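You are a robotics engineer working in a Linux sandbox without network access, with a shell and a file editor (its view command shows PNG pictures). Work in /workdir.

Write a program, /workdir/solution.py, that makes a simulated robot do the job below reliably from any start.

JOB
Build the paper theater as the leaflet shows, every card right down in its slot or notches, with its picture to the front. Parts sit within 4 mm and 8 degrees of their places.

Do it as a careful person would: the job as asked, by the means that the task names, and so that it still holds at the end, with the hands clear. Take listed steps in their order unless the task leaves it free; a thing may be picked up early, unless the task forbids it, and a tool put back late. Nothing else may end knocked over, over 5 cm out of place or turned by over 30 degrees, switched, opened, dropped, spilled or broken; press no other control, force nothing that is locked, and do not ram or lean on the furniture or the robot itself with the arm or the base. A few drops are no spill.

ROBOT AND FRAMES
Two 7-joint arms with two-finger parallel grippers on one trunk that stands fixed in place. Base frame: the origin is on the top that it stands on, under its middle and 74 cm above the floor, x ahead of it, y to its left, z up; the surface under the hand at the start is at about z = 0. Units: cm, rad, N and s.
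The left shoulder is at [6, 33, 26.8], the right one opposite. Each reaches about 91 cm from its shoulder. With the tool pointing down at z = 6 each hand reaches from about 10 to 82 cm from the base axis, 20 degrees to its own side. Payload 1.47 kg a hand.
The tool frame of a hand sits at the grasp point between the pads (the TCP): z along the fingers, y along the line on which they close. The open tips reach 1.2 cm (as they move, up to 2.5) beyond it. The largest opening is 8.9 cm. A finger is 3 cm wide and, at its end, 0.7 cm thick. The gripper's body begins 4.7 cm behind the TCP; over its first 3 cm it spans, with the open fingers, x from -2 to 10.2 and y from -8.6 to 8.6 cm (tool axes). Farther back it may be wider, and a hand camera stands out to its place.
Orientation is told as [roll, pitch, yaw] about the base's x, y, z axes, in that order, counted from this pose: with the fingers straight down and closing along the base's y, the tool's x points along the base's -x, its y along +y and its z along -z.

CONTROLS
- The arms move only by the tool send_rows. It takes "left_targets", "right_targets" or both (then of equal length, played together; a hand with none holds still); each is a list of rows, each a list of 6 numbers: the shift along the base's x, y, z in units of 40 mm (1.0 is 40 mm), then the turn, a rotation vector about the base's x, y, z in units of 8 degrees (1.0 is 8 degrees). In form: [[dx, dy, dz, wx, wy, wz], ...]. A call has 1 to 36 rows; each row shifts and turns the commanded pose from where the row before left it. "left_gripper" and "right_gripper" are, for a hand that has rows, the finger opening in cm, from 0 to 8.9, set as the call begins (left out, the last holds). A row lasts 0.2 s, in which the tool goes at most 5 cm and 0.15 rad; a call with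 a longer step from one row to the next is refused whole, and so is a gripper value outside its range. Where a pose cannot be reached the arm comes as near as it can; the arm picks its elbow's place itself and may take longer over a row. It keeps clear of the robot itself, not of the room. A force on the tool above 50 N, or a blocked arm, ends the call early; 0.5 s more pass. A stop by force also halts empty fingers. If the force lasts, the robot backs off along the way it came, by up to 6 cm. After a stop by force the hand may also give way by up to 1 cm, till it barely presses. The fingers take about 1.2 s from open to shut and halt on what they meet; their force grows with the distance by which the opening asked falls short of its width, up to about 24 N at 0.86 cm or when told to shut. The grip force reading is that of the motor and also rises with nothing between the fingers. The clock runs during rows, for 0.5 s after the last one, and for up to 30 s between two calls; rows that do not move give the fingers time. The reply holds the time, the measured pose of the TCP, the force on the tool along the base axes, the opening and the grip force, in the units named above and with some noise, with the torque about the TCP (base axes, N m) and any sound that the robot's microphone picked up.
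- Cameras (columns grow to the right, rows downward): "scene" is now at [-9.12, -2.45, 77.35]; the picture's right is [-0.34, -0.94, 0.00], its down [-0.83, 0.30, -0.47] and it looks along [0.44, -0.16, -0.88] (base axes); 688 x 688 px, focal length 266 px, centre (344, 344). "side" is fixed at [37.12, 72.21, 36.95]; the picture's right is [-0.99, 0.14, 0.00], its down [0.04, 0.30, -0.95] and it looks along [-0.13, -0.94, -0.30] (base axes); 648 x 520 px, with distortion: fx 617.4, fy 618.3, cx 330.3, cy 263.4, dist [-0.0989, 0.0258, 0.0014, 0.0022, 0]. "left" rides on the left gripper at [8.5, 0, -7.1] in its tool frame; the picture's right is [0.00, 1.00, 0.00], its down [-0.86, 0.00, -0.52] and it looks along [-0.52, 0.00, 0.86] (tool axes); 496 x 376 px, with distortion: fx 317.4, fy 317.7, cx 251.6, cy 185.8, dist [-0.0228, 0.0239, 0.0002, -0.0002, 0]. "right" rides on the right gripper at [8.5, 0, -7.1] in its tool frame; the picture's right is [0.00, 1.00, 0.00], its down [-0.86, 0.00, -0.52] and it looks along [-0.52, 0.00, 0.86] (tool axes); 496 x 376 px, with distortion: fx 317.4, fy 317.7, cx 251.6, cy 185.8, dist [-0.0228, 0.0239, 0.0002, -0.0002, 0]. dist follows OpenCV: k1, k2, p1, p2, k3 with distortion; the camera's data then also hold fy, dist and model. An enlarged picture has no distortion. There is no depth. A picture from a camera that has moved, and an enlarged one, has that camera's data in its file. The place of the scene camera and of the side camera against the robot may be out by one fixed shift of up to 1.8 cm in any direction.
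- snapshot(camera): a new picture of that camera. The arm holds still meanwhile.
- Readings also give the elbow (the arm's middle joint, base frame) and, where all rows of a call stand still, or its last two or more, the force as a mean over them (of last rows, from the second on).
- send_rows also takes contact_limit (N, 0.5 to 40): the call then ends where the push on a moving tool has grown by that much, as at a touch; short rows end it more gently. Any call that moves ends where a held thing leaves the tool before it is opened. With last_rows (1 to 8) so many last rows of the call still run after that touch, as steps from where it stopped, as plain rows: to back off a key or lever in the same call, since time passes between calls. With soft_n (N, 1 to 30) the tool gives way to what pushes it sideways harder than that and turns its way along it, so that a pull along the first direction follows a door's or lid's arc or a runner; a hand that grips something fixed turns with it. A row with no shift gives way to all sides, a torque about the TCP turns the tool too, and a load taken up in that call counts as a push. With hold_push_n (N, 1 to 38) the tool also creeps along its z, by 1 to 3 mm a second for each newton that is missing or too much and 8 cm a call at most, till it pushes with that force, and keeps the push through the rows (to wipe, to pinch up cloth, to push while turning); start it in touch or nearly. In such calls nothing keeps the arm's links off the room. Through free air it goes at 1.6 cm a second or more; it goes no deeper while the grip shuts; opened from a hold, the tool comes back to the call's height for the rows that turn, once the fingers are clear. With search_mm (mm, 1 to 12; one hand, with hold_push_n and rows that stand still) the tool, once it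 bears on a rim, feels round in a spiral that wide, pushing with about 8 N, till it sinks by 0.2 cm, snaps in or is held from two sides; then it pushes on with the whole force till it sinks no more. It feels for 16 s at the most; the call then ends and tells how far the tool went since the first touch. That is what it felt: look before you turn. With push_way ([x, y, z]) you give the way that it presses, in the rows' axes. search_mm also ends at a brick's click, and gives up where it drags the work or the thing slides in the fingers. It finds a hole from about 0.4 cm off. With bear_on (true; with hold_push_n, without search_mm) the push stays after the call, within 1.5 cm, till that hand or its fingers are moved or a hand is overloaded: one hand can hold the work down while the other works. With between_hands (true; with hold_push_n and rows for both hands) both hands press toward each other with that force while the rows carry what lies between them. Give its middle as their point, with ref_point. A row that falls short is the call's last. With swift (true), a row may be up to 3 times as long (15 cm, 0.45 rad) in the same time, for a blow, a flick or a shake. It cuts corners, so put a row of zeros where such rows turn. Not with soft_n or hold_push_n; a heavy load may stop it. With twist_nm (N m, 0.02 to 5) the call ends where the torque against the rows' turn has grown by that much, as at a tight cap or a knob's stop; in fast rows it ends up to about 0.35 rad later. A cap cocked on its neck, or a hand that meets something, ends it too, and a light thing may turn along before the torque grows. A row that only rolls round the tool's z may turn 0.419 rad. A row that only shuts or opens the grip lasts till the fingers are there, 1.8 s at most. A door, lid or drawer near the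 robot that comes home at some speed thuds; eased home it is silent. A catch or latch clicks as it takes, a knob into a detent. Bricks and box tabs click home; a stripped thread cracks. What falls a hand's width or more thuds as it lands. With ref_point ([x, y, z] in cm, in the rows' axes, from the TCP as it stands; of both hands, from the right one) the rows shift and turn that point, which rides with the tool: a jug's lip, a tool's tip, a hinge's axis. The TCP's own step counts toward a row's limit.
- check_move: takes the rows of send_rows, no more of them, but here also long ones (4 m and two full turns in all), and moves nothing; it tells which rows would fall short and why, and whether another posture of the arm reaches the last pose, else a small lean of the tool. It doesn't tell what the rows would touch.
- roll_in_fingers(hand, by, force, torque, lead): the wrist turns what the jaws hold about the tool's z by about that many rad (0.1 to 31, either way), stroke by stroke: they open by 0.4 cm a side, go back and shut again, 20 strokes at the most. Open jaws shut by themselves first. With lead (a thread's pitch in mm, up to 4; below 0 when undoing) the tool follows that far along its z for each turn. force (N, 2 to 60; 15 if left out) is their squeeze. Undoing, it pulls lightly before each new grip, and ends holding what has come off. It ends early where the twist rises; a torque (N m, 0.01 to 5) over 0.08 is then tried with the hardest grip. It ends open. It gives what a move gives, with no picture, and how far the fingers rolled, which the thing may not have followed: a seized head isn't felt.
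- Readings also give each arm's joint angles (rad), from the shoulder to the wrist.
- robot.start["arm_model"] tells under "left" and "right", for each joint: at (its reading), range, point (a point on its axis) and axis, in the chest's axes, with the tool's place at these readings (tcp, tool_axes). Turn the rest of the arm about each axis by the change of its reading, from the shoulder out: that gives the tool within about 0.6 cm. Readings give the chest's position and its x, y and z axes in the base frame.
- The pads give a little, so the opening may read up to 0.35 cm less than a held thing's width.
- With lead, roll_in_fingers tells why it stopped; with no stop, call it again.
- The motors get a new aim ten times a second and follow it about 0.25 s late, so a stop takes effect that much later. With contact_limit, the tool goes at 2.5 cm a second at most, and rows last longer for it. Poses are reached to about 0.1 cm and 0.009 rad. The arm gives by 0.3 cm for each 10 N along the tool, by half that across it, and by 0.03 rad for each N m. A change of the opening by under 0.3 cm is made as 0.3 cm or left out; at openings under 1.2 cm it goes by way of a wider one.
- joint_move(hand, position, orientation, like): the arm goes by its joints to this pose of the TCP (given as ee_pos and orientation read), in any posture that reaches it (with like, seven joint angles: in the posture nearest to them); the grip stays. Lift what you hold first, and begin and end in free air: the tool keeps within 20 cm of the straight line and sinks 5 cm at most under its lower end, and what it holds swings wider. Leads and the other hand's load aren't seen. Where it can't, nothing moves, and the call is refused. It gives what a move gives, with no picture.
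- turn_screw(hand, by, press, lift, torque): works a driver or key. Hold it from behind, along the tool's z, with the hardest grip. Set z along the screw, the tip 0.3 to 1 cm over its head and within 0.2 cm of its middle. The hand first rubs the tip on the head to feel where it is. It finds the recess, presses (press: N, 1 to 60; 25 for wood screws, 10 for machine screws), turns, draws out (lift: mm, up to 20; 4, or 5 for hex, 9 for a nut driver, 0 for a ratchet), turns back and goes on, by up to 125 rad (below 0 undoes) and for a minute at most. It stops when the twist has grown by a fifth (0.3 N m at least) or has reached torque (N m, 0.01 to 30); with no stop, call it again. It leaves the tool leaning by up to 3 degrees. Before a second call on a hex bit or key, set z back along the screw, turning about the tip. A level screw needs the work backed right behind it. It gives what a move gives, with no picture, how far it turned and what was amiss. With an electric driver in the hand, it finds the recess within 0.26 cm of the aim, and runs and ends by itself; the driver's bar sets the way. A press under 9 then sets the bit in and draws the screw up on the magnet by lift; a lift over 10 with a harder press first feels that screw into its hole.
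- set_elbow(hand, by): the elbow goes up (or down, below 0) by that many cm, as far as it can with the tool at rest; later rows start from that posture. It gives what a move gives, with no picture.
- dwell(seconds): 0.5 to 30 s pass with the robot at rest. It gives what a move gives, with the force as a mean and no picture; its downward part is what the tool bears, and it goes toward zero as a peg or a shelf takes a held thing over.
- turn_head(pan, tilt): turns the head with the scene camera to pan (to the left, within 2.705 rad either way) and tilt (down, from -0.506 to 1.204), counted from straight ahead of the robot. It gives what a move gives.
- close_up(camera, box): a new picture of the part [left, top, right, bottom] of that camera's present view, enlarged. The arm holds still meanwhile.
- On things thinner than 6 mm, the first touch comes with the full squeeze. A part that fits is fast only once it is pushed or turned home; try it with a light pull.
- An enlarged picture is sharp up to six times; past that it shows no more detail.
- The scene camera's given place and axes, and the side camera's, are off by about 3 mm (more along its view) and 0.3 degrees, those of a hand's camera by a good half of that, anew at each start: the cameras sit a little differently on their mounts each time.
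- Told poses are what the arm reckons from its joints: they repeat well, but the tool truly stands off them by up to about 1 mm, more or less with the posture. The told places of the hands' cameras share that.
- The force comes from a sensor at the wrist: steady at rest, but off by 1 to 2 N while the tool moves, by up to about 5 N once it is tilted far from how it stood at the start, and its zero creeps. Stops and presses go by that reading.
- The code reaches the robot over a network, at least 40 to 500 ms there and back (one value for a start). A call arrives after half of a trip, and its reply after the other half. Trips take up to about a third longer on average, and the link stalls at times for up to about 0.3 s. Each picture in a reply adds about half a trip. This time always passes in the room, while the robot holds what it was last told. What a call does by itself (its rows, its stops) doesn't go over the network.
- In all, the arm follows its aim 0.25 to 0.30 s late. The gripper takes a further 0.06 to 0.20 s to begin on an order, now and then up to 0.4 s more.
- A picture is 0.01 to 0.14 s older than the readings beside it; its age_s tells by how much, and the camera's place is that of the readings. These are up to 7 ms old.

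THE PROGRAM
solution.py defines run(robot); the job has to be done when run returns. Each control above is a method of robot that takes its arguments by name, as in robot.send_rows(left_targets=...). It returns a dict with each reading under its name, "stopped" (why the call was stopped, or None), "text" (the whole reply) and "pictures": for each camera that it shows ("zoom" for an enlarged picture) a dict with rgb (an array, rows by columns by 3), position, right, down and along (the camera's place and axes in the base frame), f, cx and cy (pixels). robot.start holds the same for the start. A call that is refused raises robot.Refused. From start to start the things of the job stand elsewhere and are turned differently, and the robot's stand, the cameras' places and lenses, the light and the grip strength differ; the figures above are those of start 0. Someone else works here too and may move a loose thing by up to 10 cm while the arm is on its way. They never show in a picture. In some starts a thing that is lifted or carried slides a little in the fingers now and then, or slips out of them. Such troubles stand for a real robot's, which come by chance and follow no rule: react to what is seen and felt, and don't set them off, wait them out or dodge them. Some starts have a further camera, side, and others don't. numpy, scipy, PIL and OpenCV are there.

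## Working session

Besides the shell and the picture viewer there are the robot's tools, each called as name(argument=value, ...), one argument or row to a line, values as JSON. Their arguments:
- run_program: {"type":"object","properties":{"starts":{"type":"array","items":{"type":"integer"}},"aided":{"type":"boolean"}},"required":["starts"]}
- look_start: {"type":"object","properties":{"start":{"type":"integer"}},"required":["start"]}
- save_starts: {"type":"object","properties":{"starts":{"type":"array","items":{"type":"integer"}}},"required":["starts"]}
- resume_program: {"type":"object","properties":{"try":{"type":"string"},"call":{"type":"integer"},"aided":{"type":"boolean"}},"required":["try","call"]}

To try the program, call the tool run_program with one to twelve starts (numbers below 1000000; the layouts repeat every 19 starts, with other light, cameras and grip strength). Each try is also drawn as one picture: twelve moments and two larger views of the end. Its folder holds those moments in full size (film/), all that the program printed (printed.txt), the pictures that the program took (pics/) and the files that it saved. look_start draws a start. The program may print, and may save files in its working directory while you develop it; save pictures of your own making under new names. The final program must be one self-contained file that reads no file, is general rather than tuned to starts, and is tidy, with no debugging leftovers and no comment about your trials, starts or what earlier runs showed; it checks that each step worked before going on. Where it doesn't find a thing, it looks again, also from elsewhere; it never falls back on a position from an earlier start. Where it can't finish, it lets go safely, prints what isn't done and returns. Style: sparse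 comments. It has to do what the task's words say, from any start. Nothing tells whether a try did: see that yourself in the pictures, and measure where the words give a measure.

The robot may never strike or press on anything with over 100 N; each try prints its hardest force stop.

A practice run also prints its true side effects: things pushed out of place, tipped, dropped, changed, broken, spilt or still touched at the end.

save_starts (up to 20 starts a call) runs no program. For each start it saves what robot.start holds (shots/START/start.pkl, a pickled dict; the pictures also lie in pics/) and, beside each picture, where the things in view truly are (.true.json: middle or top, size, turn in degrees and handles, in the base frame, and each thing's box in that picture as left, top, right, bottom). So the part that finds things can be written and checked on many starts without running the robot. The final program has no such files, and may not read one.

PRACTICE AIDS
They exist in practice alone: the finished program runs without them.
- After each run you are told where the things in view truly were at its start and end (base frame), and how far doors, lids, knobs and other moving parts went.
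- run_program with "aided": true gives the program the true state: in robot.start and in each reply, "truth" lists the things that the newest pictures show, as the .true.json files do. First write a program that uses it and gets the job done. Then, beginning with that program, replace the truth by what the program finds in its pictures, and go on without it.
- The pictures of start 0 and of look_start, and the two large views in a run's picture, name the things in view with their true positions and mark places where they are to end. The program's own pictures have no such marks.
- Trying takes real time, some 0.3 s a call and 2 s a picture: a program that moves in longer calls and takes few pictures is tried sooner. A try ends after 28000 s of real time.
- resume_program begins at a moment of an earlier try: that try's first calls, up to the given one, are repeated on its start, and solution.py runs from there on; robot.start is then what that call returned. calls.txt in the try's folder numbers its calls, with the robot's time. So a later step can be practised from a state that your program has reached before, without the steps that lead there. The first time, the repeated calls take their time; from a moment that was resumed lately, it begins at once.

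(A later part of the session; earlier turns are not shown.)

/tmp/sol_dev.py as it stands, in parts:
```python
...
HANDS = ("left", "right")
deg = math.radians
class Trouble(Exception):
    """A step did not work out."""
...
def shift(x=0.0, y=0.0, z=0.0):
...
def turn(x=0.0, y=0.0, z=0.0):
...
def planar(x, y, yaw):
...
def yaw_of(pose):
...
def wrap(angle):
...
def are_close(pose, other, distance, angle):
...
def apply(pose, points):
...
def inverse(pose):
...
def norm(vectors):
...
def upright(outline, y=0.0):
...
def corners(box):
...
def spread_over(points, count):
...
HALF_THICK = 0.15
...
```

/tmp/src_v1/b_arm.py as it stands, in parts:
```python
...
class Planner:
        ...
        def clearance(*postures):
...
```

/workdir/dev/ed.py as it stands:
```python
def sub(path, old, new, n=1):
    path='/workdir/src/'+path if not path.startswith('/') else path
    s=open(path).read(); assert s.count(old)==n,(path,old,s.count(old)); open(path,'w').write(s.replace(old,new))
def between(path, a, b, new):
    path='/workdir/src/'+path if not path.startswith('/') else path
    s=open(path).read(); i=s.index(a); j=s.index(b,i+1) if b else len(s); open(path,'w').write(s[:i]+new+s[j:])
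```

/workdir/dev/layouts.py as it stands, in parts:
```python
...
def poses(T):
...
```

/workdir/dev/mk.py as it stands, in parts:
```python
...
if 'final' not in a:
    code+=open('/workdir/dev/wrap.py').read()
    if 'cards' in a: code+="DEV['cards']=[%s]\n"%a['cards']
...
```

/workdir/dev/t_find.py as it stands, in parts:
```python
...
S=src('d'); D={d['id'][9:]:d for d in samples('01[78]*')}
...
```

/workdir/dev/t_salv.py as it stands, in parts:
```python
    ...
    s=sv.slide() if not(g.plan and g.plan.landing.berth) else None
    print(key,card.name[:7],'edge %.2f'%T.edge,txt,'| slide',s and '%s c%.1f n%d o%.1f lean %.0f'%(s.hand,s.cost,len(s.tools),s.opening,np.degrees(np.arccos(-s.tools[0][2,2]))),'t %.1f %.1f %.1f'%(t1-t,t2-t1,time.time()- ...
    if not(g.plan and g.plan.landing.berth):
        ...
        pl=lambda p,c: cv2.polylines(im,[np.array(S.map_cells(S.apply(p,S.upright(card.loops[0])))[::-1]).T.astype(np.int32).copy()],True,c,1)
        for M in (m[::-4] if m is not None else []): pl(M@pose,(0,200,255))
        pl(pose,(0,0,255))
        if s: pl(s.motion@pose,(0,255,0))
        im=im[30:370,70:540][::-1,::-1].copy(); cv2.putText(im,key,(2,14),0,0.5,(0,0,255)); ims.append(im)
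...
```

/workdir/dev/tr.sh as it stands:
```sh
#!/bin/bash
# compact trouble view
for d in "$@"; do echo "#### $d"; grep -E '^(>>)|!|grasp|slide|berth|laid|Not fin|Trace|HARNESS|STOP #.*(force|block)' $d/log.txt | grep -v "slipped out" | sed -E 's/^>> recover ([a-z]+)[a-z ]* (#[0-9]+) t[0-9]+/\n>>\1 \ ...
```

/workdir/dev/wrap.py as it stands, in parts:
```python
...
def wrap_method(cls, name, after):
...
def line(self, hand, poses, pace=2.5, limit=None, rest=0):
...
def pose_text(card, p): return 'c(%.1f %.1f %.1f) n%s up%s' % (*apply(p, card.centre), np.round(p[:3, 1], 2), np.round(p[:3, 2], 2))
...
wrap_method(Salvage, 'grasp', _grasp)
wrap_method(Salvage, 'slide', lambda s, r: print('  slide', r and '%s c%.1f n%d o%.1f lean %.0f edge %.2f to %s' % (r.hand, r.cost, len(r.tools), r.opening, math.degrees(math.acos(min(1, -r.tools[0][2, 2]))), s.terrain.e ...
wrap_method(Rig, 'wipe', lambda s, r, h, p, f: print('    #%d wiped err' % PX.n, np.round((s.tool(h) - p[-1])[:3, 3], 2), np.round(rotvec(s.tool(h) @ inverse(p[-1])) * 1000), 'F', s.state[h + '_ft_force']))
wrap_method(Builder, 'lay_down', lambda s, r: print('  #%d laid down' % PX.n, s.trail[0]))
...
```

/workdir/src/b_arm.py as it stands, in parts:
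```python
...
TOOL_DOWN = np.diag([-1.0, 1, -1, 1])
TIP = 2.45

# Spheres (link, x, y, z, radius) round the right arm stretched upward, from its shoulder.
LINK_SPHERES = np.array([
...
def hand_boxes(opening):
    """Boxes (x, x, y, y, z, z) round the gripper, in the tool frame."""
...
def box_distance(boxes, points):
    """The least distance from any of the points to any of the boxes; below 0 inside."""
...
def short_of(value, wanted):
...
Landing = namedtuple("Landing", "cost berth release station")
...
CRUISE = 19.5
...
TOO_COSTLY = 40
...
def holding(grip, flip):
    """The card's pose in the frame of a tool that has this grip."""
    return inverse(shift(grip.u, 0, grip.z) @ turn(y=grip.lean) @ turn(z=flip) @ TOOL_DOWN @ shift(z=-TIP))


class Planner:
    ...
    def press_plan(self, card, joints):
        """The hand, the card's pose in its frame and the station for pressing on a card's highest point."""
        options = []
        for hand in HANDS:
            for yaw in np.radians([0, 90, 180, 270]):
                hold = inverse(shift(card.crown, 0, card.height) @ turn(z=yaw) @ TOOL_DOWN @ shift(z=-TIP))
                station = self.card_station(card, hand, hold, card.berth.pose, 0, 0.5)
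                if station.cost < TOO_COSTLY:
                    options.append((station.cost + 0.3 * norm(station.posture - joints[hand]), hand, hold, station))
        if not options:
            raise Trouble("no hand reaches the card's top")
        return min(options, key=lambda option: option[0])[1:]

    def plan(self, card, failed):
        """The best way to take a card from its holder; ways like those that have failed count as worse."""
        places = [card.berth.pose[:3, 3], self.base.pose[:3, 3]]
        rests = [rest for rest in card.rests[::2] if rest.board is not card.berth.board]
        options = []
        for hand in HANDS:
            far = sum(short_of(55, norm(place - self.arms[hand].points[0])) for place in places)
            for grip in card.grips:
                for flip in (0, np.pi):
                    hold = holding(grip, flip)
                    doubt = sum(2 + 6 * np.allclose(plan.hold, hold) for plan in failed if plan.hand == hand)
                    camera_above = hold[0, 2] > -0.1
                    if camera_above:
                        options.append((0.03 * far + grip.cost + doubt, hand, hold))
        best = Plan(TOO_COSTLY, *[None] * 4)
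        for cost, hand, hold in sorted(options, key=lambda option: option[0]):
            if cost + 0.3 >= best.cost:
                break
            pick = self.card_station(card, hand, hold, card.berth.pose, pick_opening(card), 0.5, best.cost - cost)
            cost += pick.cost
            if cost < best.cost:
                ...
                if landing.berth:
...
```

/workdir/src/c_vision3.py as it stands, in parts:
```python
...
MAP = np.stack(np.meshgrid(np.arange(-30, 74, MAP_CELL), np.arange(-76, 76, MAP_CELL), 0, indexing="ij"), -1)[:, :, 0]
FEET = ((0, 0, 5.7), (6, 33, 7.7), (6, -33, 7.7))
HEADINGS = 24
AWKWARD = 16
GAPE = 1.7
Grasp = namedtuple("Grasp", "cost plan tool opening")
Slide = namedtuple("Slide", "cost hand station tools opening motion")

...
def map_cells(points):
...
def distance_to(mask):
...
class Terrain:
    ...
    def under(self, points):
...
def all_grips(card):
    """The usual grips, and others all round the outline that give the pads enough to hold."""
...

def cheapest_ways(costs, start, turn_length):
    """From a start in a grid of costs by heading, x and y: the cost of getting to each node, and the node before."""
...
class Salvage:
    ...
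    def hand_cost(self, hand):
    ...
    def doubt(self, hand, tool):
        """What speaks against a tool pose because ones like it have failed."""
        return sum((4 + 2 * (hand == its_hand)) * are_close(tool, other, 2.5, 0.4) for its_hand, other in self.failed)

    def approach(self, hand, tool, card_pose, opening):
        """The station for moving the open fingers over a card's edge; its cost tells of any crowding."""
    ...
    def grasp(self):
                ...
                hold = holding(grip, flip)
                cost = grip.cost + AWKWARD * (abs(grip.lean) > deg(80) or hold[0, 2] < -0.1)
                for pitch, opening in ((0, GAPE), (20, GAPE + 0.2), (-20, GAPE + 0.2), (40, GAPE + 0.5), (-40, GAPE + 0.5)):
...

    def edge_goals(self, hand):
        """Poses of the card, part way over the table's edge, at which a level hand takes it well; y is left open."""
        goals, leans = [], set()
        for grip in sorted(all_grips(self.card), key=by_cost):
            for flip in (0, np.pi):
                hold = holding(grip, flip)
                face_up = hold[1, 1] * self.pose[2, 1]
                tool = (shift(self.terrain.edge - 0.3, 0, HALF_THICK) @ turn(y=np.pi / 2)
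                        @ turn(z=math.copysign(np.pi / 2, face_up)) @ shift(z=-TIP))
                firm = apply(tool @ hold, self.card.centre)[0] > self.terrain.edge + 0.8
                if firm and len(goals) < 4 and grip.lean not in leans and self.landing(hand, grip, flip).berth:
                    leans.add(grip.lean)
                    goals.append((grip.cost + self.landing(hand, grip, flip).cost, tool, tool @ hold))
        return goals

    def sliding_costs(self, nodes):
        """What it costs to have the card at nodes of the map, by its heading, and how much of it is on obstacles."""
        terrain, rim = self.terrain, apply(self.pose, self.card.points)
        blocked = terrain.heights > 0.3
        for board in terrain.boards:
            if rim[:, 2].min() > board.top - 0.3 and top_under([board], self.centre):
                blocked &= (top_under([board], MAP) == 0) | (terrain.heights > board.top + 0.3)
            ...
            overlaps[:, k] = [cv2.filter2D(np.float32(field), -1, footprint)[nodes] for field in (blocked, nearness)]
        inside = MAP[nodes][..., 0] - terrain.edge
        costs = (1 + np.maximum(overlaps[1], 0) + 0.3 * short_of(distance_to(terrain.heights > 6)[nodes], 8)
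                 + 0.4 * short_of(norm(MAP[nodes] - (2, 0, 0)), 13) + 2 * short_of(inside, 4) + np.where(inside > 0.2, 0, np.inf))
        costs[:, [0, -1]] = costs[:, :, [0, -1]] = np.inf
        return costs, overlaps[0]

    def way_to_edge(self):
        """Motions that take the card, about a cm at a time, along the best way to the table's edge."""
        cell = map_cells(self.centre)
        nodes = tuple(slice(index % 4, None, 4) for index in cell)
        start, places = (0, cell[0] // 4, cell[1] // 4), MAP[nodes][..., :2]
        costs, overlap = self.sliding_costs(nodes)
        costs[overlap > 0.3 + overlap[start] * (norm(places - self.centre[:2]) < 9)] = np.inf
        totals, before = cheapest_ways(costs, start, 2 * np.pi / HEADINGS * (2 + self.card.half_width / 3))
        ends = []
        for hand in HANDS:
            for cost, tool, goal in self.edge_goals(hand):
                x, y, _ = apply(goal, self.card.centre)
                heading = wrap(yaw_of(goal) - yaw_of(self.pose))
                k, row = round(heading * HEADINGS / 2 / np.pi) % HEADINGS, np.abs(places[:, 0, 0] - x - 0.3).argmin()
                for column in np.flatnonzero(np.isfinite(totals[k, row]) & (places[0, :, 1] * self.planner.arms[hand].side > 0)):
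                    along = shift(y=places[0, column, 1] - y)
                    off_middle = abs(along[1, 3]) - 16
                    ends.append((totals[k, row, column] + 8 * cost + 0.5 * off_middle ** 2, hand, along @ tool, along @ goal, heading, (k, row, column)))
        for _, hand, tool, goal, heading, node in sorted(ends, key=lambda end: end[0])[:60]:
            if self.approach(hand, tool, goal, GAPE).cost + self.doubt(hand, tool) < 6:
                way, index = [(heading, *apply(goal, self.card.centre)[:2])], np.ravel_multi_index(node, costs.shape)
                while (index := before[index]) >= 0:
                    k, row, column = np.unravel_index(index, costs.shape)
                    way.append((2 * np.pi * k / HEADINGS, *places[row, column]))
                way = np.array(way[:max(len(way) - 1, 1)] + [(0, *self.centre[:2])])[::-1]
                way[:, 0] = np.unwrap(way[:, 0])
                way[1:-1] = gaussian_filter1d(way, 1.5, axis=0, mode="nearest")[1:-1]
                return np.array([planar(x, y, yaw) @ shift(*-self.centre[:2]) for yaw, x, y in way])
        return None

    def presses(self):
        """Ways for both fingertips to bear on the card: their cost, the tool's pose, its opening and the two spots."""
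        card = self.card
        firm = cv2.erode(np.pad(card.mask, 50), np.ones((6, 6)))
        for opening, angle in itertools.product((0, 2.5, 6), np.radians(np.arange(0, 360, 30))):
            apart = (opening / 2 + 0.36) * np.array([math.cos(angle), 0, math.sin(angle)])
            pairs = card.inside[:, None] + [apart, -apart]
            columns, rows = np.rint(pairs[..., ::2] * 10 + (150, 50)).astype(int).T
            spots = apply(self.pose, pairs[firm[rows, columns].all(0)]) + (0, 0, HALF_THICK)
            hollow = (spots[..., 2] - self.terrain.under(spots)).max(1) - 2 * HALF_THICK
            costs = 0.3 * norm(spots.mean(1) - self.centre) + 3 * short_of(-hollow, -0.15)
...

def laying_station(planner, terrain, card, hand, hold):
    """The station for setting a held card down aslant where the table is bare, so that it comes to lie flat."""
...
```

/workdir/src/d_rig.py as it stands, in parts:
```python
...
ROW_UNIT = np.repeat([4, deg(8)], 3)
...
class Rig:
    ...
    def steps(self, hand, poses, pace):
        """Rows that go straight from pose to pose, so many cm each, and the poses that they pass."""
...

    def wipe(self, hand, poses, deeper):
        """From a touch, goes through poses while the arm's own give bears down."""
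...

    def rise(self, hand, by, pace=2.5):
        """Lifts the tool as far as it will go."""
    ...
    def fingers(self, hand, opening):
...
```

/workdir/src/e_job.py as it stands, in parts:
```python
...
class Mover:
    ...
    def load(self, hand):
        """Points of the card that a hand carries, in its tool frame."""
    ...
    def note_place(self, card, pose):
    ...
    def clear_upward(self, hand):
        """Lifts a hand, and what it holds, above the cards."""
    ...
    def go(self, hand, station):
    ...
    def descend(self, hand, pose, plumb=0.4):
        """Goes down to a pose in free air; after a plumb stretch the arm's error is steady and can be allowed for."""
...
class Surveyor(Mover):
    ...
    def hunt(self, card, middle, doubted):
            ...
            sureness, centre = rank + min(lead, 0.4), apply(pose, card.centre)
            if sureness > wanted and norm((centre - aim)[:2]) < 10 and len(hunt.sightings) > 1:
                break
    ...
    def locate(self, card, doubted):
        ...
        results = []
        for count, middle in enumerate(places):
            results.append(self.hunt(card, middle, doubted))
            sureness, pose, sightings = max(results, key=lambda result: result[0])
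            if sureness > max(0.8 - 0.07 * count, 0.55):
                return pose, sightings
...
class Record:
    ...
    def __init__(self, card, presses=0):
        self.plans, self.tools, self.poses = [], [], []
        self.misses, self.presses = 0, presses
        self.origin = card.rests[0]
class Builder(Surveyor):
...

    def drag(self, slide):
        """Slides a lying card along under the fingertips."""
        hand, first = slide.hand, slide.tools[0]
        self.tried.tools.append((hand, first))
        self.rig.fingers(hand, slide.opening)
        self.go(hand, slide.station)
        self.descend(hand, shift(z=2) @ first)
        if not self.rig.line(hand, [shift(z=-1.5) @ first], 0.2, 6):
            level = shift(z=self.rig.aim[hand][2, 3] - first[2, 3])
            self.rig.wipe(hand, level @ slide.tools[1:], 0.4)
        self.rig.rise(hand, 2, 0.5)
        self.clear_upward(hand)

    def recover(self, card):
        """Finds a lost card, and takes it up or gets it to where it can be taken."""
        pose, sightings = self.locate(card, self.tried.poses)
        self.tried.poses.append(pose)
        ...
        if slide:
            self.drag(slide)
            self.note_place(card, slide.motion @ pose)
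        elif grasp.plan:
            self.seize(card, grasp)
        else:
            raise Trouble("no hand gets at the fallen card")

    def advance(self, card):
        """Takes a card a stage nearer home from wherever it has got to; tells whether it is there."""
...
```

```bash
cd /workdir; export OMP_NUM_THREADS=1 OPENBLAS_NUM_THREADS=1; cat > /tmp/e1.py <<'EOF'
import sys; sys.path.insert(0,'dev')
from ed import *
f='c_vision3.py'
sub(f,'Slide = namedtuple("Slide", "cost hand station tools opening motion")','Slide = namedtuple("Slide", "cost hand station tools bears_down")')
sub(f,'''def cheapest_ways(''','''def is_awkward(grip, flip):
    """Whether a card held so cannot be stood up."""
    return abs(grip.lean) > deg(80) or holding(grip, flip)[0, 2] < -0.1


def cheapest_ways(''')
sub(f,'''        hold = holding(grip, flip)
        if abs(grip.lean) > deg(80) or hold[0, 2] < -0.1:
            return Landing(AWKWARD, None, None, None)
        return self.planner.landing(self.card, hand, hold, self.card.seats, self.card.rests, AWKWARD)
''','''        if is_awkward(grip, flip):
            return Landing(AWKWARD, None, None, None)
        return self.planner.landing(self.card, hand, holding(grip, flip), self.card.seats, self.card.rests, AWKWARD)
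''')
sub(f,"AWKWARD * (abs(grip.lean) > deg(80) or hold[0, 2] < -0.1)","AWKWARD * is_awkward(grip, flip)")
sub(f,'''        return sum((4 + 2 * (hand == its_hand)) * are_close(tool, other, 2.5, 0.4) for its_hand, other in self.failed)
''','''        return sum((3 + 2 * (hand == its_hand)) * are_close(tool, other, 2.5, 0.4) + 1.5 * are_close(tool, other, 1.5, 4)
                   for its_hand, other in self.failed)
''')
between(f,'    def edge_goals(self, hand):','    def sliding_costs(','''    def edge_goals(self, hand):
        """By heading, poses of the card part way over the table's edge at which a level hand takes it well."""
        card, edge = self.card, self.terrain.edge
        lying = (shift(z=HALF_THICK) @ turn(z=yaw_of(self.pose)) @ turn(x=math.copysign(np.pi / 2, self.pose[2, 1]))
                 @ shift(*-card.centre))
        grips = [(grip, flip) for grip in all_grips(card) for flip in (0, np.pi) if not is_awkward(grip, flip)]
        holds = np.array([holding(*grip) for grip in grips])
        for heading in range(HEADINGS):
            pose = turn(z=2 * np.pi * heading / HEADINGS) @ lying
            tools = pose @ inverse(holds)
            inside = -0.3 - tools[:, 0] @ (0, 0, TIP, 1) - 1.55 * np.abs(tools[:, 0, 0])
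            costs = [grip.cost for grip, _ in grips] + 12 * (1 - tools[:, 0, 2]) + short_of(inside, 1.5)
            usable = np.flatnonzero((tools[:, 0, 2] > 0.85) & (inside > 0.7))
            for k in sorted(usable, key=costs.item)[:4]:
                landing = self.landing(hand, *grips[k])
                if landing.berth:
                    forward = shift(edge + inside[k])
                    yield costs[k] + landing.cost, heading, forward @ tools[k], forward @ pose
                    break

''')
sub(f,'''        inside = MAP[nodes][..., 0] - terrain.edge
        costs = (1 + np.maximum(overlaps[1], 0) + 0.3 * short_of(distance_to(terrain.heights > 6)[nodes], 8)
                 + 0.4 * short_of(norm(MAP[nodes] - (2, 0, 0)), 13) + 2 * short_of(inside, 4) + np.where(inside > 0.2, 0, np.inf))
''','''        inside = MAP[nodes][..., 0] - terrain.edge
        costs = (1 + np.maximum(overlaps[1], 0) + 0.3 * short_of(distance_to(terrain.heights > 6)[nodes], 8)
                 + sum(0.4 * short_of(norm(MAP[nodes] - (x, y, 0)), radius + 8) for x, y, radius in FEET)
                 + 2 * short_of(inside, 4) + np.where(inside > 0.2, 0, np.inf))
''')
between(f,'    def way_to_edge(self):','def laying_station(','''    def way_to_edge(self):
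        """Moves (x, y, yaw) from where the card lies, about a cm apart, along the best way to the table's edge."""
        cell = map_cells(self.centre)
        nodes = tuple(slice(index % 4, None, 4) for index in cell)
        start, places = (0, cell[0] // 4, cell[1] // 4), MAP[nodes][..., :2]
        away = norm(places - self.centre[:2])
        costs, overlap = self.sliding_costs(nodes)
        costs[overlap > 0.3 + overlap[start] * (away < 9)] = np.inf
        totals, before = cheapest_ways(costs, start, 5 + 0.02 * away)
        ends = []
        for hand, arm in self.planner.arms.items():
            for cost, heading, tool, goal in self.edge_goals(hand):
                row = np.abs(places[:, 0, 0] - apply(goal, self.card.centre)[0] - 0.3).argmin()
                for column, y in enumerate(places[0, :, 1]):
                    total = totals[heading, row, column] + 8 * cost + 0.5 * (abs(y - arm.points[0, 1]) - 17) ** 2
                    ends.append((total, hand, shift(y=y) @ tool, shift(y=y) @ goal, (heading, row, column)))
        for total, hand, tool, goal, node in sorted(ends, key=lambda end: end[0])[:80]:
            if total < np.inf and self.approach(hand, tool, goal, GAPE).cost + self.doubt(hand, tool) < 6:
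                indices = [np.ravel_multi_index(node, costs.shape)]
                while before[indices[0]] >= 0:
                    indices.insert(0, before[indices[0]])
                headings, rows, columns = np.unravel_index(indices + indices[-1:], costs.shape)
                way = places[rows, columns] - self.centre[:2]
                way[0], way[-1] = 0, (apply(goal, self.card.centre) - self.centre)[:2]
                way[1:-1] = gaussian_filter1d(way, 1.5, axis=0, mode="nearest")[1:-1]
                return np.column_stack([way, np.unwrap(2 * np.pi * headings / HEADINGS)])
        return None

    def motions(self, moves):
        return shift(*self.centre) @ np.array([planar(*move) for move in moves]) @ shift(*-self.centre)

    def presses(self, moves):
        """Ways for the shut fingertips to bear on the card and take it along: their costs and the tool's poses."""
        card, motions = self.card, self.motions(moves)
        firm = cv2.erode(card.mask, np.ones((8, 8)), borderValue=0)[::4, ::4]
        spots = apply(self.pose, upright(np.argwhere(firm.T) * 0.4 - (10, 0))) + (0, 0, HALF_THICK)
        hollow = spots[:, 2] - self.terrain.under(spots) - 2 * HALF_THICK
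        costs = 0.3 * norm(spots - self.centre) + 3 * short_of(-hollow, -0.15)
        usable = np.flatnonzero(hollow < 1.3)
        for k in {*spread_over(usable, 12), usable[costs[usable].argmin()]} if len(usable) else ():
            levels = self.terrain.under(spots[k] + motions[:, :3, 3] - (0.4, 0, 0))
            count = np.argmin(np.r_[np.abs(levels - levels[0]) < 0.2, False])
            for yaw, lean in itertools.product(np.radians(np.arange(0, 360, 30)), np.radians([0, 25, -25])):
                tool = shift(*spots[k]) @ turn(z=yaw) @ turn(y=lean) @ shift(-1.3 * np.sign(lean)) @ ON_TIPTOE
                yield costs[k] + 6 * abs(lean) + 12 * (1 - count / len(moves)), motions[:count] @ tool

    def shoves(self, move):
        """Ways for the shut fingers to push on the card's rim so that it makes about this move."""
        points, spread = apply(self.pose, self.card.points), norm(self.card.inside - self.card.centre).mean()
        wanted = move * (1, 1, spread)
        for bearing in np.radians(np.arange(0, 360, 20)):
            frame = planar(*self.centre[:2], bearing)
            along, across, heights = apply(inverse(frame), points).T
            for aside in np.linspace(across.min() + 0.3, across.max() - 0.3, 9):
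                first, grazed = (np.where(np.abs(across - aside) < half, along, np.inf).argmin() for half in (1.2, 1.8))
                effect = np.r_[frame[:2, 0], -across[first] / spread]
                likeness = effect @ wanted / (norm(effect) * norm(wanted))
                touching = frame @ shift(along[first] - 0.72, aside)
                level = self.terrain.under(apply(touching, corners((-1.9, 0.4, -1.6, 1.6, 0, 0)))).max()
                if likeness > 0.45 and along[first] < along[grazed] + 0.4 and 0 <= level < heights[first] + 0.05:
                    motions = self.motions(np.linspace(0, effect / (1, 1, spread) * norm(wanted) / norm(effect), 8))
                    for lean, flip in itertools.product((0, deg(25)), (np.pi / 2, -np.pi / 2)):
                        stance = shift(z=level + 0.72 * math.sin(lean)) @ turn(y=lean) @ turn(z=flip) @ ON_TIPTOE
                        ready = touching @ shift(-1.2) @ stance
                        if min(box_distance(hand_boxes(0), apply(inverse(ready), points - (0, 0, up))) for up in (0, 2)) > 0.3:
                            yield 12 * (1 - likeness) + 4 * lean, np.array([ready, *motions @ touching @ stance])

    def slide(self):
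        """The best way to get the card a stage on; a turn, and the last bit to the very edge, are stages of their own."""
        slope = math.acos(min(abs(self.pose[2, 1]), 1))
        way = self.way_to_edge() if slope < deg(42) else None
        if way is None:
            return None
        straight = np.argmax(np.r_[way[:, 2] != 0, True])
        count = straight - 4 * (straight == len(way) > 10)
        if slope > deg(4):
            rim = apply(self.pose, self.card.points)
            count = min(count, 4 + np.argmax([self.terrain.under(rim + (x, y, 0)).max() < 0.3 for x, y, _ in way] + [True]))
        must_turn = straight < min(4, len(way))
        handicap = -8 if must_turn or slope > deg(14) else 8
        move = way[min(straight + 3, len(way) - 1) if must_turn else min(count - 1, 7)]
        strokes = ([(cost + max(-handicap, 0), tools, True) for cost, tools in self.presses(way[:count])]
                   + [(cost + max(handicap, 0), tools, False) for cost, tools in self.shoves(move)])
        options = []
        for cost, tools, bears_down in strokes:
            if len(tools):
                inside = (tools @ inverse(tools[1 - bears_down]))[:, 0] @ np.r_[self.centre, 1] - self.terrain.edge
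                going = (self.terrain.clearance(shift(z=0.5) @ tools, 0, 1.6) > 0) & (bears_down | (inside > 2.5))
                reach = np.argmin(np.r_[going, False])
                options += [(cost + 12 * (1 - count / len(tools)) + 8 / count + self.hand_cost(hand) + self.doubt(hand, tools[0]),
                             hand, tools[:count], bears_down)
                            for count in {reach, reach // 2, reach // 4} if count > 2 - bears_down for hand in HANDS]
        best = Slide(TOO_COSTLY, *[None] * 4)
        for cost, hand, tools, bears_down in sorted(options, key=lambda option: option[0])[:200]:
            if cost + 1 >= best.cost:
                break
            if self.terrain.clearance(shift(z=0.5) @ tools, 0).min() > 0:
                station = self.planner.station(hand, tools[0], CRUISE + 3 - tools[0, 2, 3], self.terrain, tools[::-3][::-1])
                best = min(best, Slide(cost + station.cost, hand, station, tools, bears_down), key=by_cost)
        return best if best.hand else None


''')
sub('b_arm.py','TIP = 2.45\n','TIP = 2.45\nON_TIPTOE = TOOL_DOWN @ shift(z=-TIP)\n')
sub('b_arm.py','@ turn(z=flip) @ TOOL_DOWN @ shift(z=-TIP))','@ turn(z=flip) @ ON_TIPTOE)')
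sub('b_arm.py','@ turn(z=yaw) @ TOOL_DOWN @ shift(z=-TIP))','@ turn(z=yaw) @ ON_TIPTOE)')
between('d_rig.py','    def wipe(self','    def rise(','''    def wipe(self, hand, poses, bear_down):
        """From a touch, goes through poses, bearing down by the arm's own give or else just clear of the surface."""
        up, limit = (-0.4, 24) if bear_down else (0.1, 5)
        self.rows(hand, [np.r_[0, 0, up / 2, 0, 0, 0] / ROW_UNIT] * 2)
        self.rows(hand, self.steps(hand, poses, 0.5)[0], contact_limit=limit)
        self.aim[hand] = self.tool(hand)

''')
f='e_job.py'
between(f,'    def drag(self, slide):','    def recover(','''    def drag(self, slide):
        """Slides a lying card along with the fingertips; gives the motion that they made."""
        hand, first = slide.hand, slide.tools[0]
        self.tried.tools.append((hand, first))
        self.rig.fingers(hand, 0)
        self.go(hand, slide.station)
        self.descend(hand, shift(z=2) @ first)
        if not self.rig.line(hand, [shift(z=-1.5) @ first], 0.2, 6):
            level = shift(z=self.rig.aim[hand][2, 3] - first[2, 3])
            self.rig.wipe(hand, level @ slide.tools[1:], slide.bears_down)
        motion = self.rig.tool(hand) @ inverse(first)
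        self.rig.rise(hand, 2, 0.5)
        self.clear_upward(hand)
        return motion

''')
sub(f,'''            self.drag(slide)
            self.note_place(card, slide.motion @ pose)
''','''            self.note_place(card, self.drag(slide) @ pose)
''')
sub(f,'''        else:
            raise Trouble("no hand gets at the fallen card")
''','''        else:
            self.tried.dead_ends += 1
            raise (Trouble if self.tried.dead_ends < 6 else GivenUp)(f"no hand gets at the fallen {card.name}")
''')
sub(f,"self.misses, self.presses = 0, presses","self.misses, self.dead_ends, self.presses = 0, 0, presses")
sub(f,'''        for count, middle in enumerate(places):''','''        for middle, wanted in zip(places, np.linspace(1.1, 0.55, len(places))):''')
sub(f,'''sureness > max(0.8 - 0.07 * count, 0.55)''','''sureness > wanted''')
w='/workdir/dev/wrap.py'
between(w,"wrap_method(Salvage, 'slide'","wrap_method(Rig, 'wipe'","""wrap_method(Salvage, 'slide', lambda s, r: print('  slide', r and '%s c%.1f n%d %s lean %.0f edge %.2f turn %.0f to %s' % (r.hand, r.cost, len(r.tools), 'press' if r.bears_down else 'shove', math.degrees(math.acos(min(1, -r.tools[0][2, 2]))), s.terrain.edge, math.degrees(yaw_of(r.tools[-1] @ inverse(r.tools[0]))), pose_text(s.card, r.tools[-1] @ inverse(r.tools[1 - r.bears_down]) @ s.pose))))
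""")
w='/workdir/dev/t_salv.py'
sub(w,"'%s c%.1f n%d o%.1f lean %.0f'%(s.hand,s.cost,len(s.tools),s.opening,","'%s c%.1f n%d press%d lean %.0f'%(s.hand,s.cost,len(s.tools),s.bears_down,")
sub(w,"(m[::-4] if m","(sv.motions(m)[::-4] if m")
sub(w,"if s: pl(s.motion@pose,(0,255,0))","""if s:
            pl(s.tools[-1]@S.inverse(s.tools[1-s.bears_down])@pose,(0,255,0))
            for T_ in s.tools[[0,-1]]: cv2.polylines(im,[np.array(S.map_cells(S.apply(T_,[(-1.5,-.7,S.TIP),(1.5,-.7,S.TIP),(1.5,.7,S.TIP),(-1.5,.7,S.TIP)]))[::-1]).T.astype(np.int32).copy()],True,(255,0,255) if s.bears_down else (255,255,0),1)""")
EOF
python3 /tmp/e1.py && python3 dev/mk.py && head -30 dev/t_find.py && (time timeout 550 python3 dev/t_salv.py)
```

```text
2621 lines
import sys,time; sys.path.insert(0,'/workdir/dev')
from ds import *
S=src('d'); D={d['id'][9:]:d for d in samples('01[78]*')}
keys=[k for k in sys.argv[2:]] or [k for k in D if k not in('4:0','27:5','31:4')]
part=sys.argv[1]
if part in '01': keys=keys[int(part)::2]
def sightings(d,use):
    base,H,C,card=world(S,d); P=S.Planner(d['start'],base,C); boards=[base,*H]
    sph=np.vstack([S.MAST_SPHERES]+[P.arms[h].spheres(d['joints'][h][None])[0][:3] for h in S.HANDS])+(0,0,0,1)
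    out=[]; import types,os
    REF=pickle.load(open('/workdir/dev/ref.pkl','rb')) if os.path.exists('/workdir/dev/ref.pkl') else {}
    run,i=d['id'][9:].split(':')
    for j in range(int(i)):
        k='%s:%d'%(run,j)
        if k in REF:
            for c in C:
                if c.name==D[k]['card']: c.berth=types.SimpleNamespace(pose=REF[k])
    for v in d['views'][1:]:
        if v.get('k',-1) not in use: continue
        s2=sph if 'k' in v else np.vstack([sph]+[P.arms[h].spheres(d['joints'][h][None])[0]+(0,0,0,1.5) for h in S.HANDS])
        out.append(S.Sighting(view(S,v),boards,[k for k in C if k.berth],s2,d['at']))
    return card,boards,out
def overview(d):
    import types
    k=d['id'][9:].split(':')[0]+':0'; d=D[k]; base,H,C,card=world(S,d); P=S.Planner(d['start'],base,C)
    card.berth=types.SimpleNamespace(pose=pickle.load(open('/workdir/dev/ref.pkl','rb'))[k])
    sph=np.vstack([S.MAST_SPHERES]+[P.arms[h].spheres(d['joints'][h][None])[0] for h in S.HANDS])+(0,0,0,1)
    return S.Sighting(view(S,d['views'][0]),[base,*H],[k for k in C if k.berth],sph,np.array([25,0,0]))
if __name__=='__main__':
  res={}; ALL={}
3:0 toadsto edge -5.24 - | slide right c5.2 n5 press1 lean 0 t 0.9 0.2 4.7
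3:1 right r edge -5.24 right c6.2 lean 15 tip(0.1 2.2) pitch -0 -> theater | slide None t 0.8 3.6 0.0
3:2 moon ha edge -5.24 right c12.0 lean -75 tip(-8.3 6.5) pitch -20 -> theater | slide None t 0.8 3.9 0.0
20:0 cottage edge -5.18 left c22.5 lean -75 tip(-1.3 2.9) pitch 0 -> None | slide None t 1.2 2.4 0.0
21:0 hedgeho edge -5.35 - | slide right c10.1 n7 press1 lean 0 t 1.1 0.4 9.4
21:1 toadsto edge -5.35 left c2.3 lean 0 tip(0.0 4.1) pitch 0 -> theater | slide None t 1.0 0.5 0.0
21:2 fence edge -5.35 right c3.6 lean 0 tip(0.0 1.9) pitch -20 -> theater | slide None t 1.0 1.9 0.0
21:3 right r edge -5.35 right c6.1 lean 0 tip(-0.0 2.2) pitch -0 -> theater | slide None t 1.1 2.1 0.0
21:4 moon ha edge -5.35 right c2.4 lean 0 tip(0.0 3.4) pitch 0 -> theater | slide None t 0.9 0.9 0.0
21:5 cloud h edge -5.35 - | slide right c6.1 n6 press1 lean 0 t 0.9 0.7 3.8
24:0 hill edge -5.12 left c3.6 lean 36 tip(8.3 3.7) pitch 0 -> theater | slide None t 0.8 1.3 0.0
24:1 pine tr edge -5.12 right c22.7 lean -120 tip(-0.3 2.8) pitch 0 -> None | slide None t 1.0 3.1 0.0
27:0 hill edge -5.06 left c10.5 lean 45 tip(6.4 5.4) pitch 20 -> theater | slide None t 1.0 4.0 0.0
27:1 hedgeho edge -5.06 - | slide right c10.4 n4 press1 lean 0 t 1.4 0.9 6.0
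27:2 toadsto edge -5.06 left c3.5 lean 0 tip(0.0 4.1) pitch -20 -> theater | slide None t 0.8 0.6 0.0
27:3 fence edge -5.06 right c2.3 lean 0 tip(0.0 1.9) pitch -0 -> theater | slide None t 0.8 0.7 0.0
27:4 left ra edge -5.06 - | slide None t 0.8 0.8 5.2
27:6 moon ha edge -5.06 right c4.6 lean 0 tip(5.0 4.9) pitch 0 -> theater | slide None t 1.8 2.0 0.0
27:7 cloud h edge -5.06 left c17.7 lean 60 tip(8.2 4.5) pitch -40 -> theater | slide None t 1.8 5.4 0.0
28:0 hill edge -5.06 - | slide left c5.9 n7 press1 lean 0 t 1.8 2.1 11.1
28:1 pine tr edge -5.06 - | slide right c7.1 n9 press0 lean 0 t 1.1 0.3 2.6
28:2 cottage edge -5.06 left c6.6 lean 0 tip(0.0 5.4) pitch -20 -> theater | slide None t 1.4 7.8 0.0
28:3 hedgeho edge -5.06 - | slide left c4.3 n6 press1 lean 0 t 1.0 0.3 4.1
28:4 toadsto edge -5.06 left c3.8 lean 0 tip(0.0 4.1) pitch 0 -> theater | slide None t 1.0 0.6 0.0
29:0 cottage edge -5.30 - | slide right c7.7 n18 press1 lean 0 t 0.8 0.4 12.5
29:1 hedgeho edge -5.30 right c20.3 lean -60 tip(-2.5 2.8) pitch 40 -> None | slide left c4.7 n5 press1 lean 0 t 1.0 2.2 4.8
29:2 toadsto edge -5.30 - | slide left c6.2 n9 press0 lean 0 t 1.0 0.3 4.2
29:3 fence edge -5.30 right c2.8 lean 0 tip(0.0 1.9) pitch 0 -> theater | slide None t 0.8 0.9 0.0
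29:4 right r edge -5.30 right c2.7 lean 0 tip(0.0 1.7) pitch -0 -> theater | slide None t 0.8 0.9 0.0
29:5 moon ha edge -5.30 right c2.5 lean 0 tip(0.0 3.4) pitch -0 -> theater | slide None t 1.0 1.2 0.0
29:6 cloud h edge -5.30 left c2.6 lean 0 tip(0.0 2.1) pitch 0 -> theater | slide None t 0.9 1.2 0.0
31:0 night s edge -10.22 left c20.8 lean 75 tip(8.2 0.8) pitch 40 -> None | slide right c5.9 n9 press0 lean 0 t 1.2 2.7 5.3
31:1 toadsto edge -10.22 - | slide left c4.6 n5 press1 lean 0 t 1.1 0.3 4.7
31:2 stage a edge -10.22 left c8.2 lean -0 tip(8.7 11.9) pitch 0 -> theater | slide None t 1.1 10.9 0.0
31:3 left ra edge -10.22 - | slide left c7.4 n9 press0 lean 0 t 1.1 1.0 4.3
31:5 moon ha edge -10.22 right c2.2 lean 0 tip(0.0 3.4) pitch 0 -> theater | slide None t 1.0 1.2 0.0
31:6 cloud h edge -10.22 left c2.5 lean 0 tip(0.0 2.1) pitch 0 -> theater | slide None t 1.0 1.3 0.0
real	4m17.243s
user	4m14.644s
sys	0m4.392s
```

```bash
cd /workdir; python3 - <<'EOF'
import pickle,cv2,numpy as np
ims=pickle.load(open('/tmp/ims0.pkl','rb')); print(len(ims))
while len(ims)%4: ims.append(ims[0]*0)
cv2.imwrite('/tmp/v.png',np.vstack([np.hstack(ims[i:i+4]) for i in range(0,len(ims),4)]))
EOF
```

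```text
16
```

View /tmp/v.png

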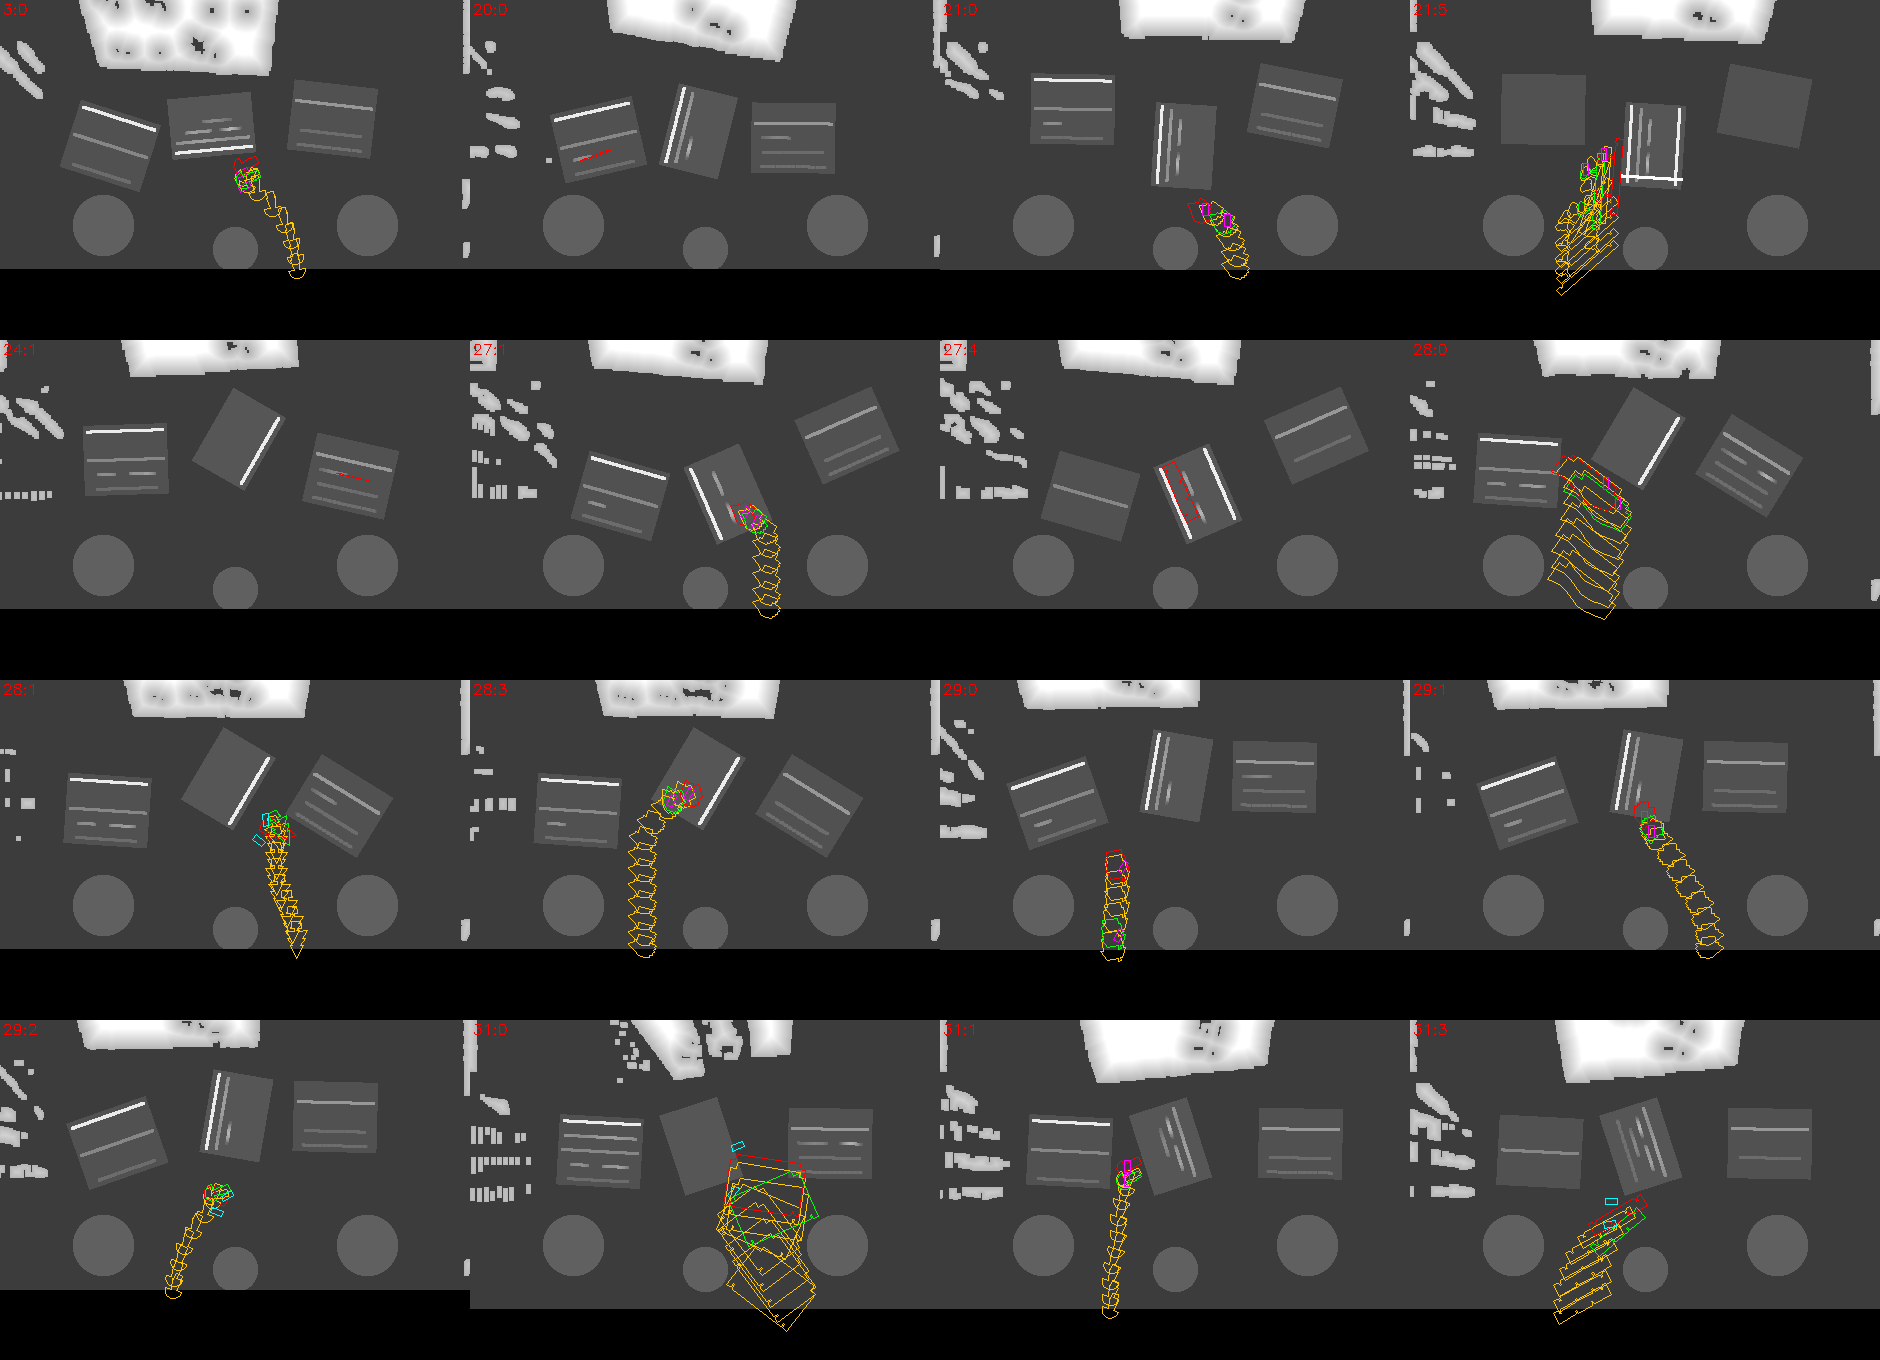

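```bash
cd /workdir; export OMP_NUM_THREADS=1 OPENBLAS_NUM_THREADS=1; cat > /tmp/e2.py <<'EOF'
import sys; sys.path.insert(0,'dev')
from ed import *
f='c_vision3.py'
sub(f,'''        totals, before = cheapest_ways(costs, start, 5 + 0.02 * away)
''','''        elbow_room = distance_to(self.terrain.heights > 0.3)[nodes] - norm(self.card.points - self.card.centre).max()
        totals, before = cheapest_ways(costs, start, 4 + 0.02 * away + 0.5 * short_of(elbow_room, 4))
''')
sub(f,'''                    for lean, flip in itertools.product((0, deg(25)), (np.pi / 2, -np.pi / 2)):
''','''                    hindered = np.mean(self.terrain.under(apply(motions[-1], points)) > heights + 0.2)
                    for lean, flip in itertools.product((0, deg(25)), (np.pi / 2, -np.pi / 2)):
''')
sub(f,"yield 12 * (1 - likeness) + 4 * lean,","yield 12 * (1 - likeness + hindered ** 0.5) + 4 * lean,")
EOF
python3 /tmp/e2.py && dev/tr.sh runs/038_start62 | cut -c1-150 && python3 dev/mk.py resume=039_start69:412 cards=10
```

```text
#### runs/038_start62
 HARNESS drop show 0.47
>>cottage #164| grasp right c12.0 lean 30 tip(1.3 5.8) pitch -20 -> base
HARNESS drop lift 0.95
>>hedgehog #240| grasp right c23.2 lean -135 tip(-0.6 2.1) pitch -0 -> None| slide None| ! #294 show: the head camera does not make out the card in th
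>>hedgehog #322| no grasp| slide right c20.3 n19 o2.5 lean 25 to c(-1.1 -15.2 0.2)
>>hedgehog #341| no grasp| slide right c19.3 n7 o2.5 lean 25 to c(-0.8 -16.6 0.1)
>>hedgehog #360| no grasp| slide right c17.1 n7 o2.5 lean 0 to c(-0.8 -16.4 0.1)| STOP #378 send_rows stopped in row 8 (right hand): the force on the 
>>hedgehog #380| no grasp| slide right c15.1 n6 o2.5 lean 25 to c(-1.1 -16.6 0.1)
>>hedgehog #399| no grasp| slide right c18.4 n6 o2.5 lean 25 to c(-1.1 -16.5 0.1)
>>hedgehog #424| no grasp| slide right c20.9 n8 o2.5 lean 0 to c(-2.8 -16.5 0.1)| STOP #445 send_rows stopped in row 2 (right hand): the force on the 
>>hedgehog #447| grasp right c11.4 lean 0 tip(1.1 3.8) pitch 40 -> base| slide None| ! #471 advance: the fingers did not close on the fallen card
>>hedgehog #471| no grasp| slide right c22.4 n7 o2.5 lean 0 to c(-2.2 -16.7 -0.0)| STOP #491 send_rows stopped in row 10 (right hand): the force on th
>>hedgehog #493| no grasp| slide left c15.8 n8 o2.5 lean 25 to c(-4.4 -16.8 0.1)
>>hedgehog #521| grasp right c6.0 lean 30 tip(0.7 4.0) pitch -0 -> base| ! #625 show: the head camera does not make out the card in the fingers| ! #63
>>fence #661| no grasp| slide right c11.1 n4 o6.0 lean 25 to c(5.3 -14.2 0.4)
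>>fence #676| no grasp| slide right c12.9 n4 o2.5 lean 0 to c(5.5 -14.0 0.3)
>>fence #693| no grasp| slide right c11.1 n4 o6.0 lean 25 to c(4.2 -15.6 0.3)
>>fence #709| no grasp| slide right c12.5 n4 o6.0 lean 25 to c(3.3 -14.2 0.3)
>>fence #725| no grasp| slide left c13.8 n4 o2.5 lean 25 to c(3.2 -15.5 0.2)
>>fence #743| no grasp| slide left c13.4 n4 o6.0 lean 25 to c(3.0 -15.8 0.2)
>>fence #766| no grasp| slide right c12.2 n4 o6.0 lean 25 to c(3.5 -15.8 0.3)
>>fence #786| no grasp| slide right c15.1 n4 o2.5 lean 25 to c(3.8 -16.0 0.3)
>>fence #804| no grasp| slide right c14.6 n4 o2.5 lean 25 to c(3.3 -15.6 0.3)
>>fence #823| no grasp| slide right c12.7 n4 o0.0 lean 0 to c(2.1 -14.7 0.3)
>>fence #842| no grasp| slide right c14.0 n4 o2.5 lean 0 to c(2.0 -14.5 0.2)
>>fence #860| no grasp| slide right c12.2 n4 o6.0 lean 25 to c(0.8 -15.5 0.2)
>>fence #878| no grasp| slide None| ! #891 advance: no hand gets at the fallen card
>>fence #891| no grasp| slide None| ! #904 advance: no hand gets at the fallen card
>>fence #904| no grasp| slide right c19.2 n4 o6.0 lean 25 to c(1.5 -15.5 0.2)
>>fence #921| no grasp| slide right c20.7 n3 o6.0 lean 25 to c(1.1 -15.0 0.2)
>>fence #938| no grasp| slide right c21.2 n4 o2.5 lean 25 to c(0.9 -15.6 0.2)
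>>fence #955| grasp right c32.1 lean 120 tip(7.0 3.1) pitch -40 -> None| slide right c17.9 n11 o2.5 lean 0 to c(-0.6 -16.0 0.2)
>>fence #975| grasp right c23.2 lean -90 tip(-5.9 1.8) pitch 0 -> None| slide right c14.6 n9 o6.0 lean 0 to c(-3.1 -14.0 0.2)
>>fence #999| grasp left c17.2 lean -75 tip(-6.0 3.7) pitch 40 -> None| slide right c15.3 n8 o2.5 lean 0 to c(-3.1 -14.5 0.1)
>>fence #1022| grasp left c16.9 lean -60 tip(-7.0 1.5) pitch 40 -> None| slide right c12.9 n6 o2.5 lean 0 to c(-3.1 -13.3 0.1)
>>fence #1045| grasp left c16.9 lean -60 tip(-5.9 3.3) pitch 40 -> None| slide right c18.4 n7 o2.5 lean 0 to c(-3.1 -14.2 -0.0)
>>fence #1064| grasp right c7.4 lean 30 tip(5.2 2.5) pitch 0 -> base
HARNESS drop lift 0.11
>>right #1205| berth holder of the night sky (2.21 -3.60 0.00°) True| ! #1293 advance: the fingers did not close on the card
>>moon #1293| grasp right c2.1 lean 0 tip(0.0 3.4) pitch -0 -> base|

2627 lines
```

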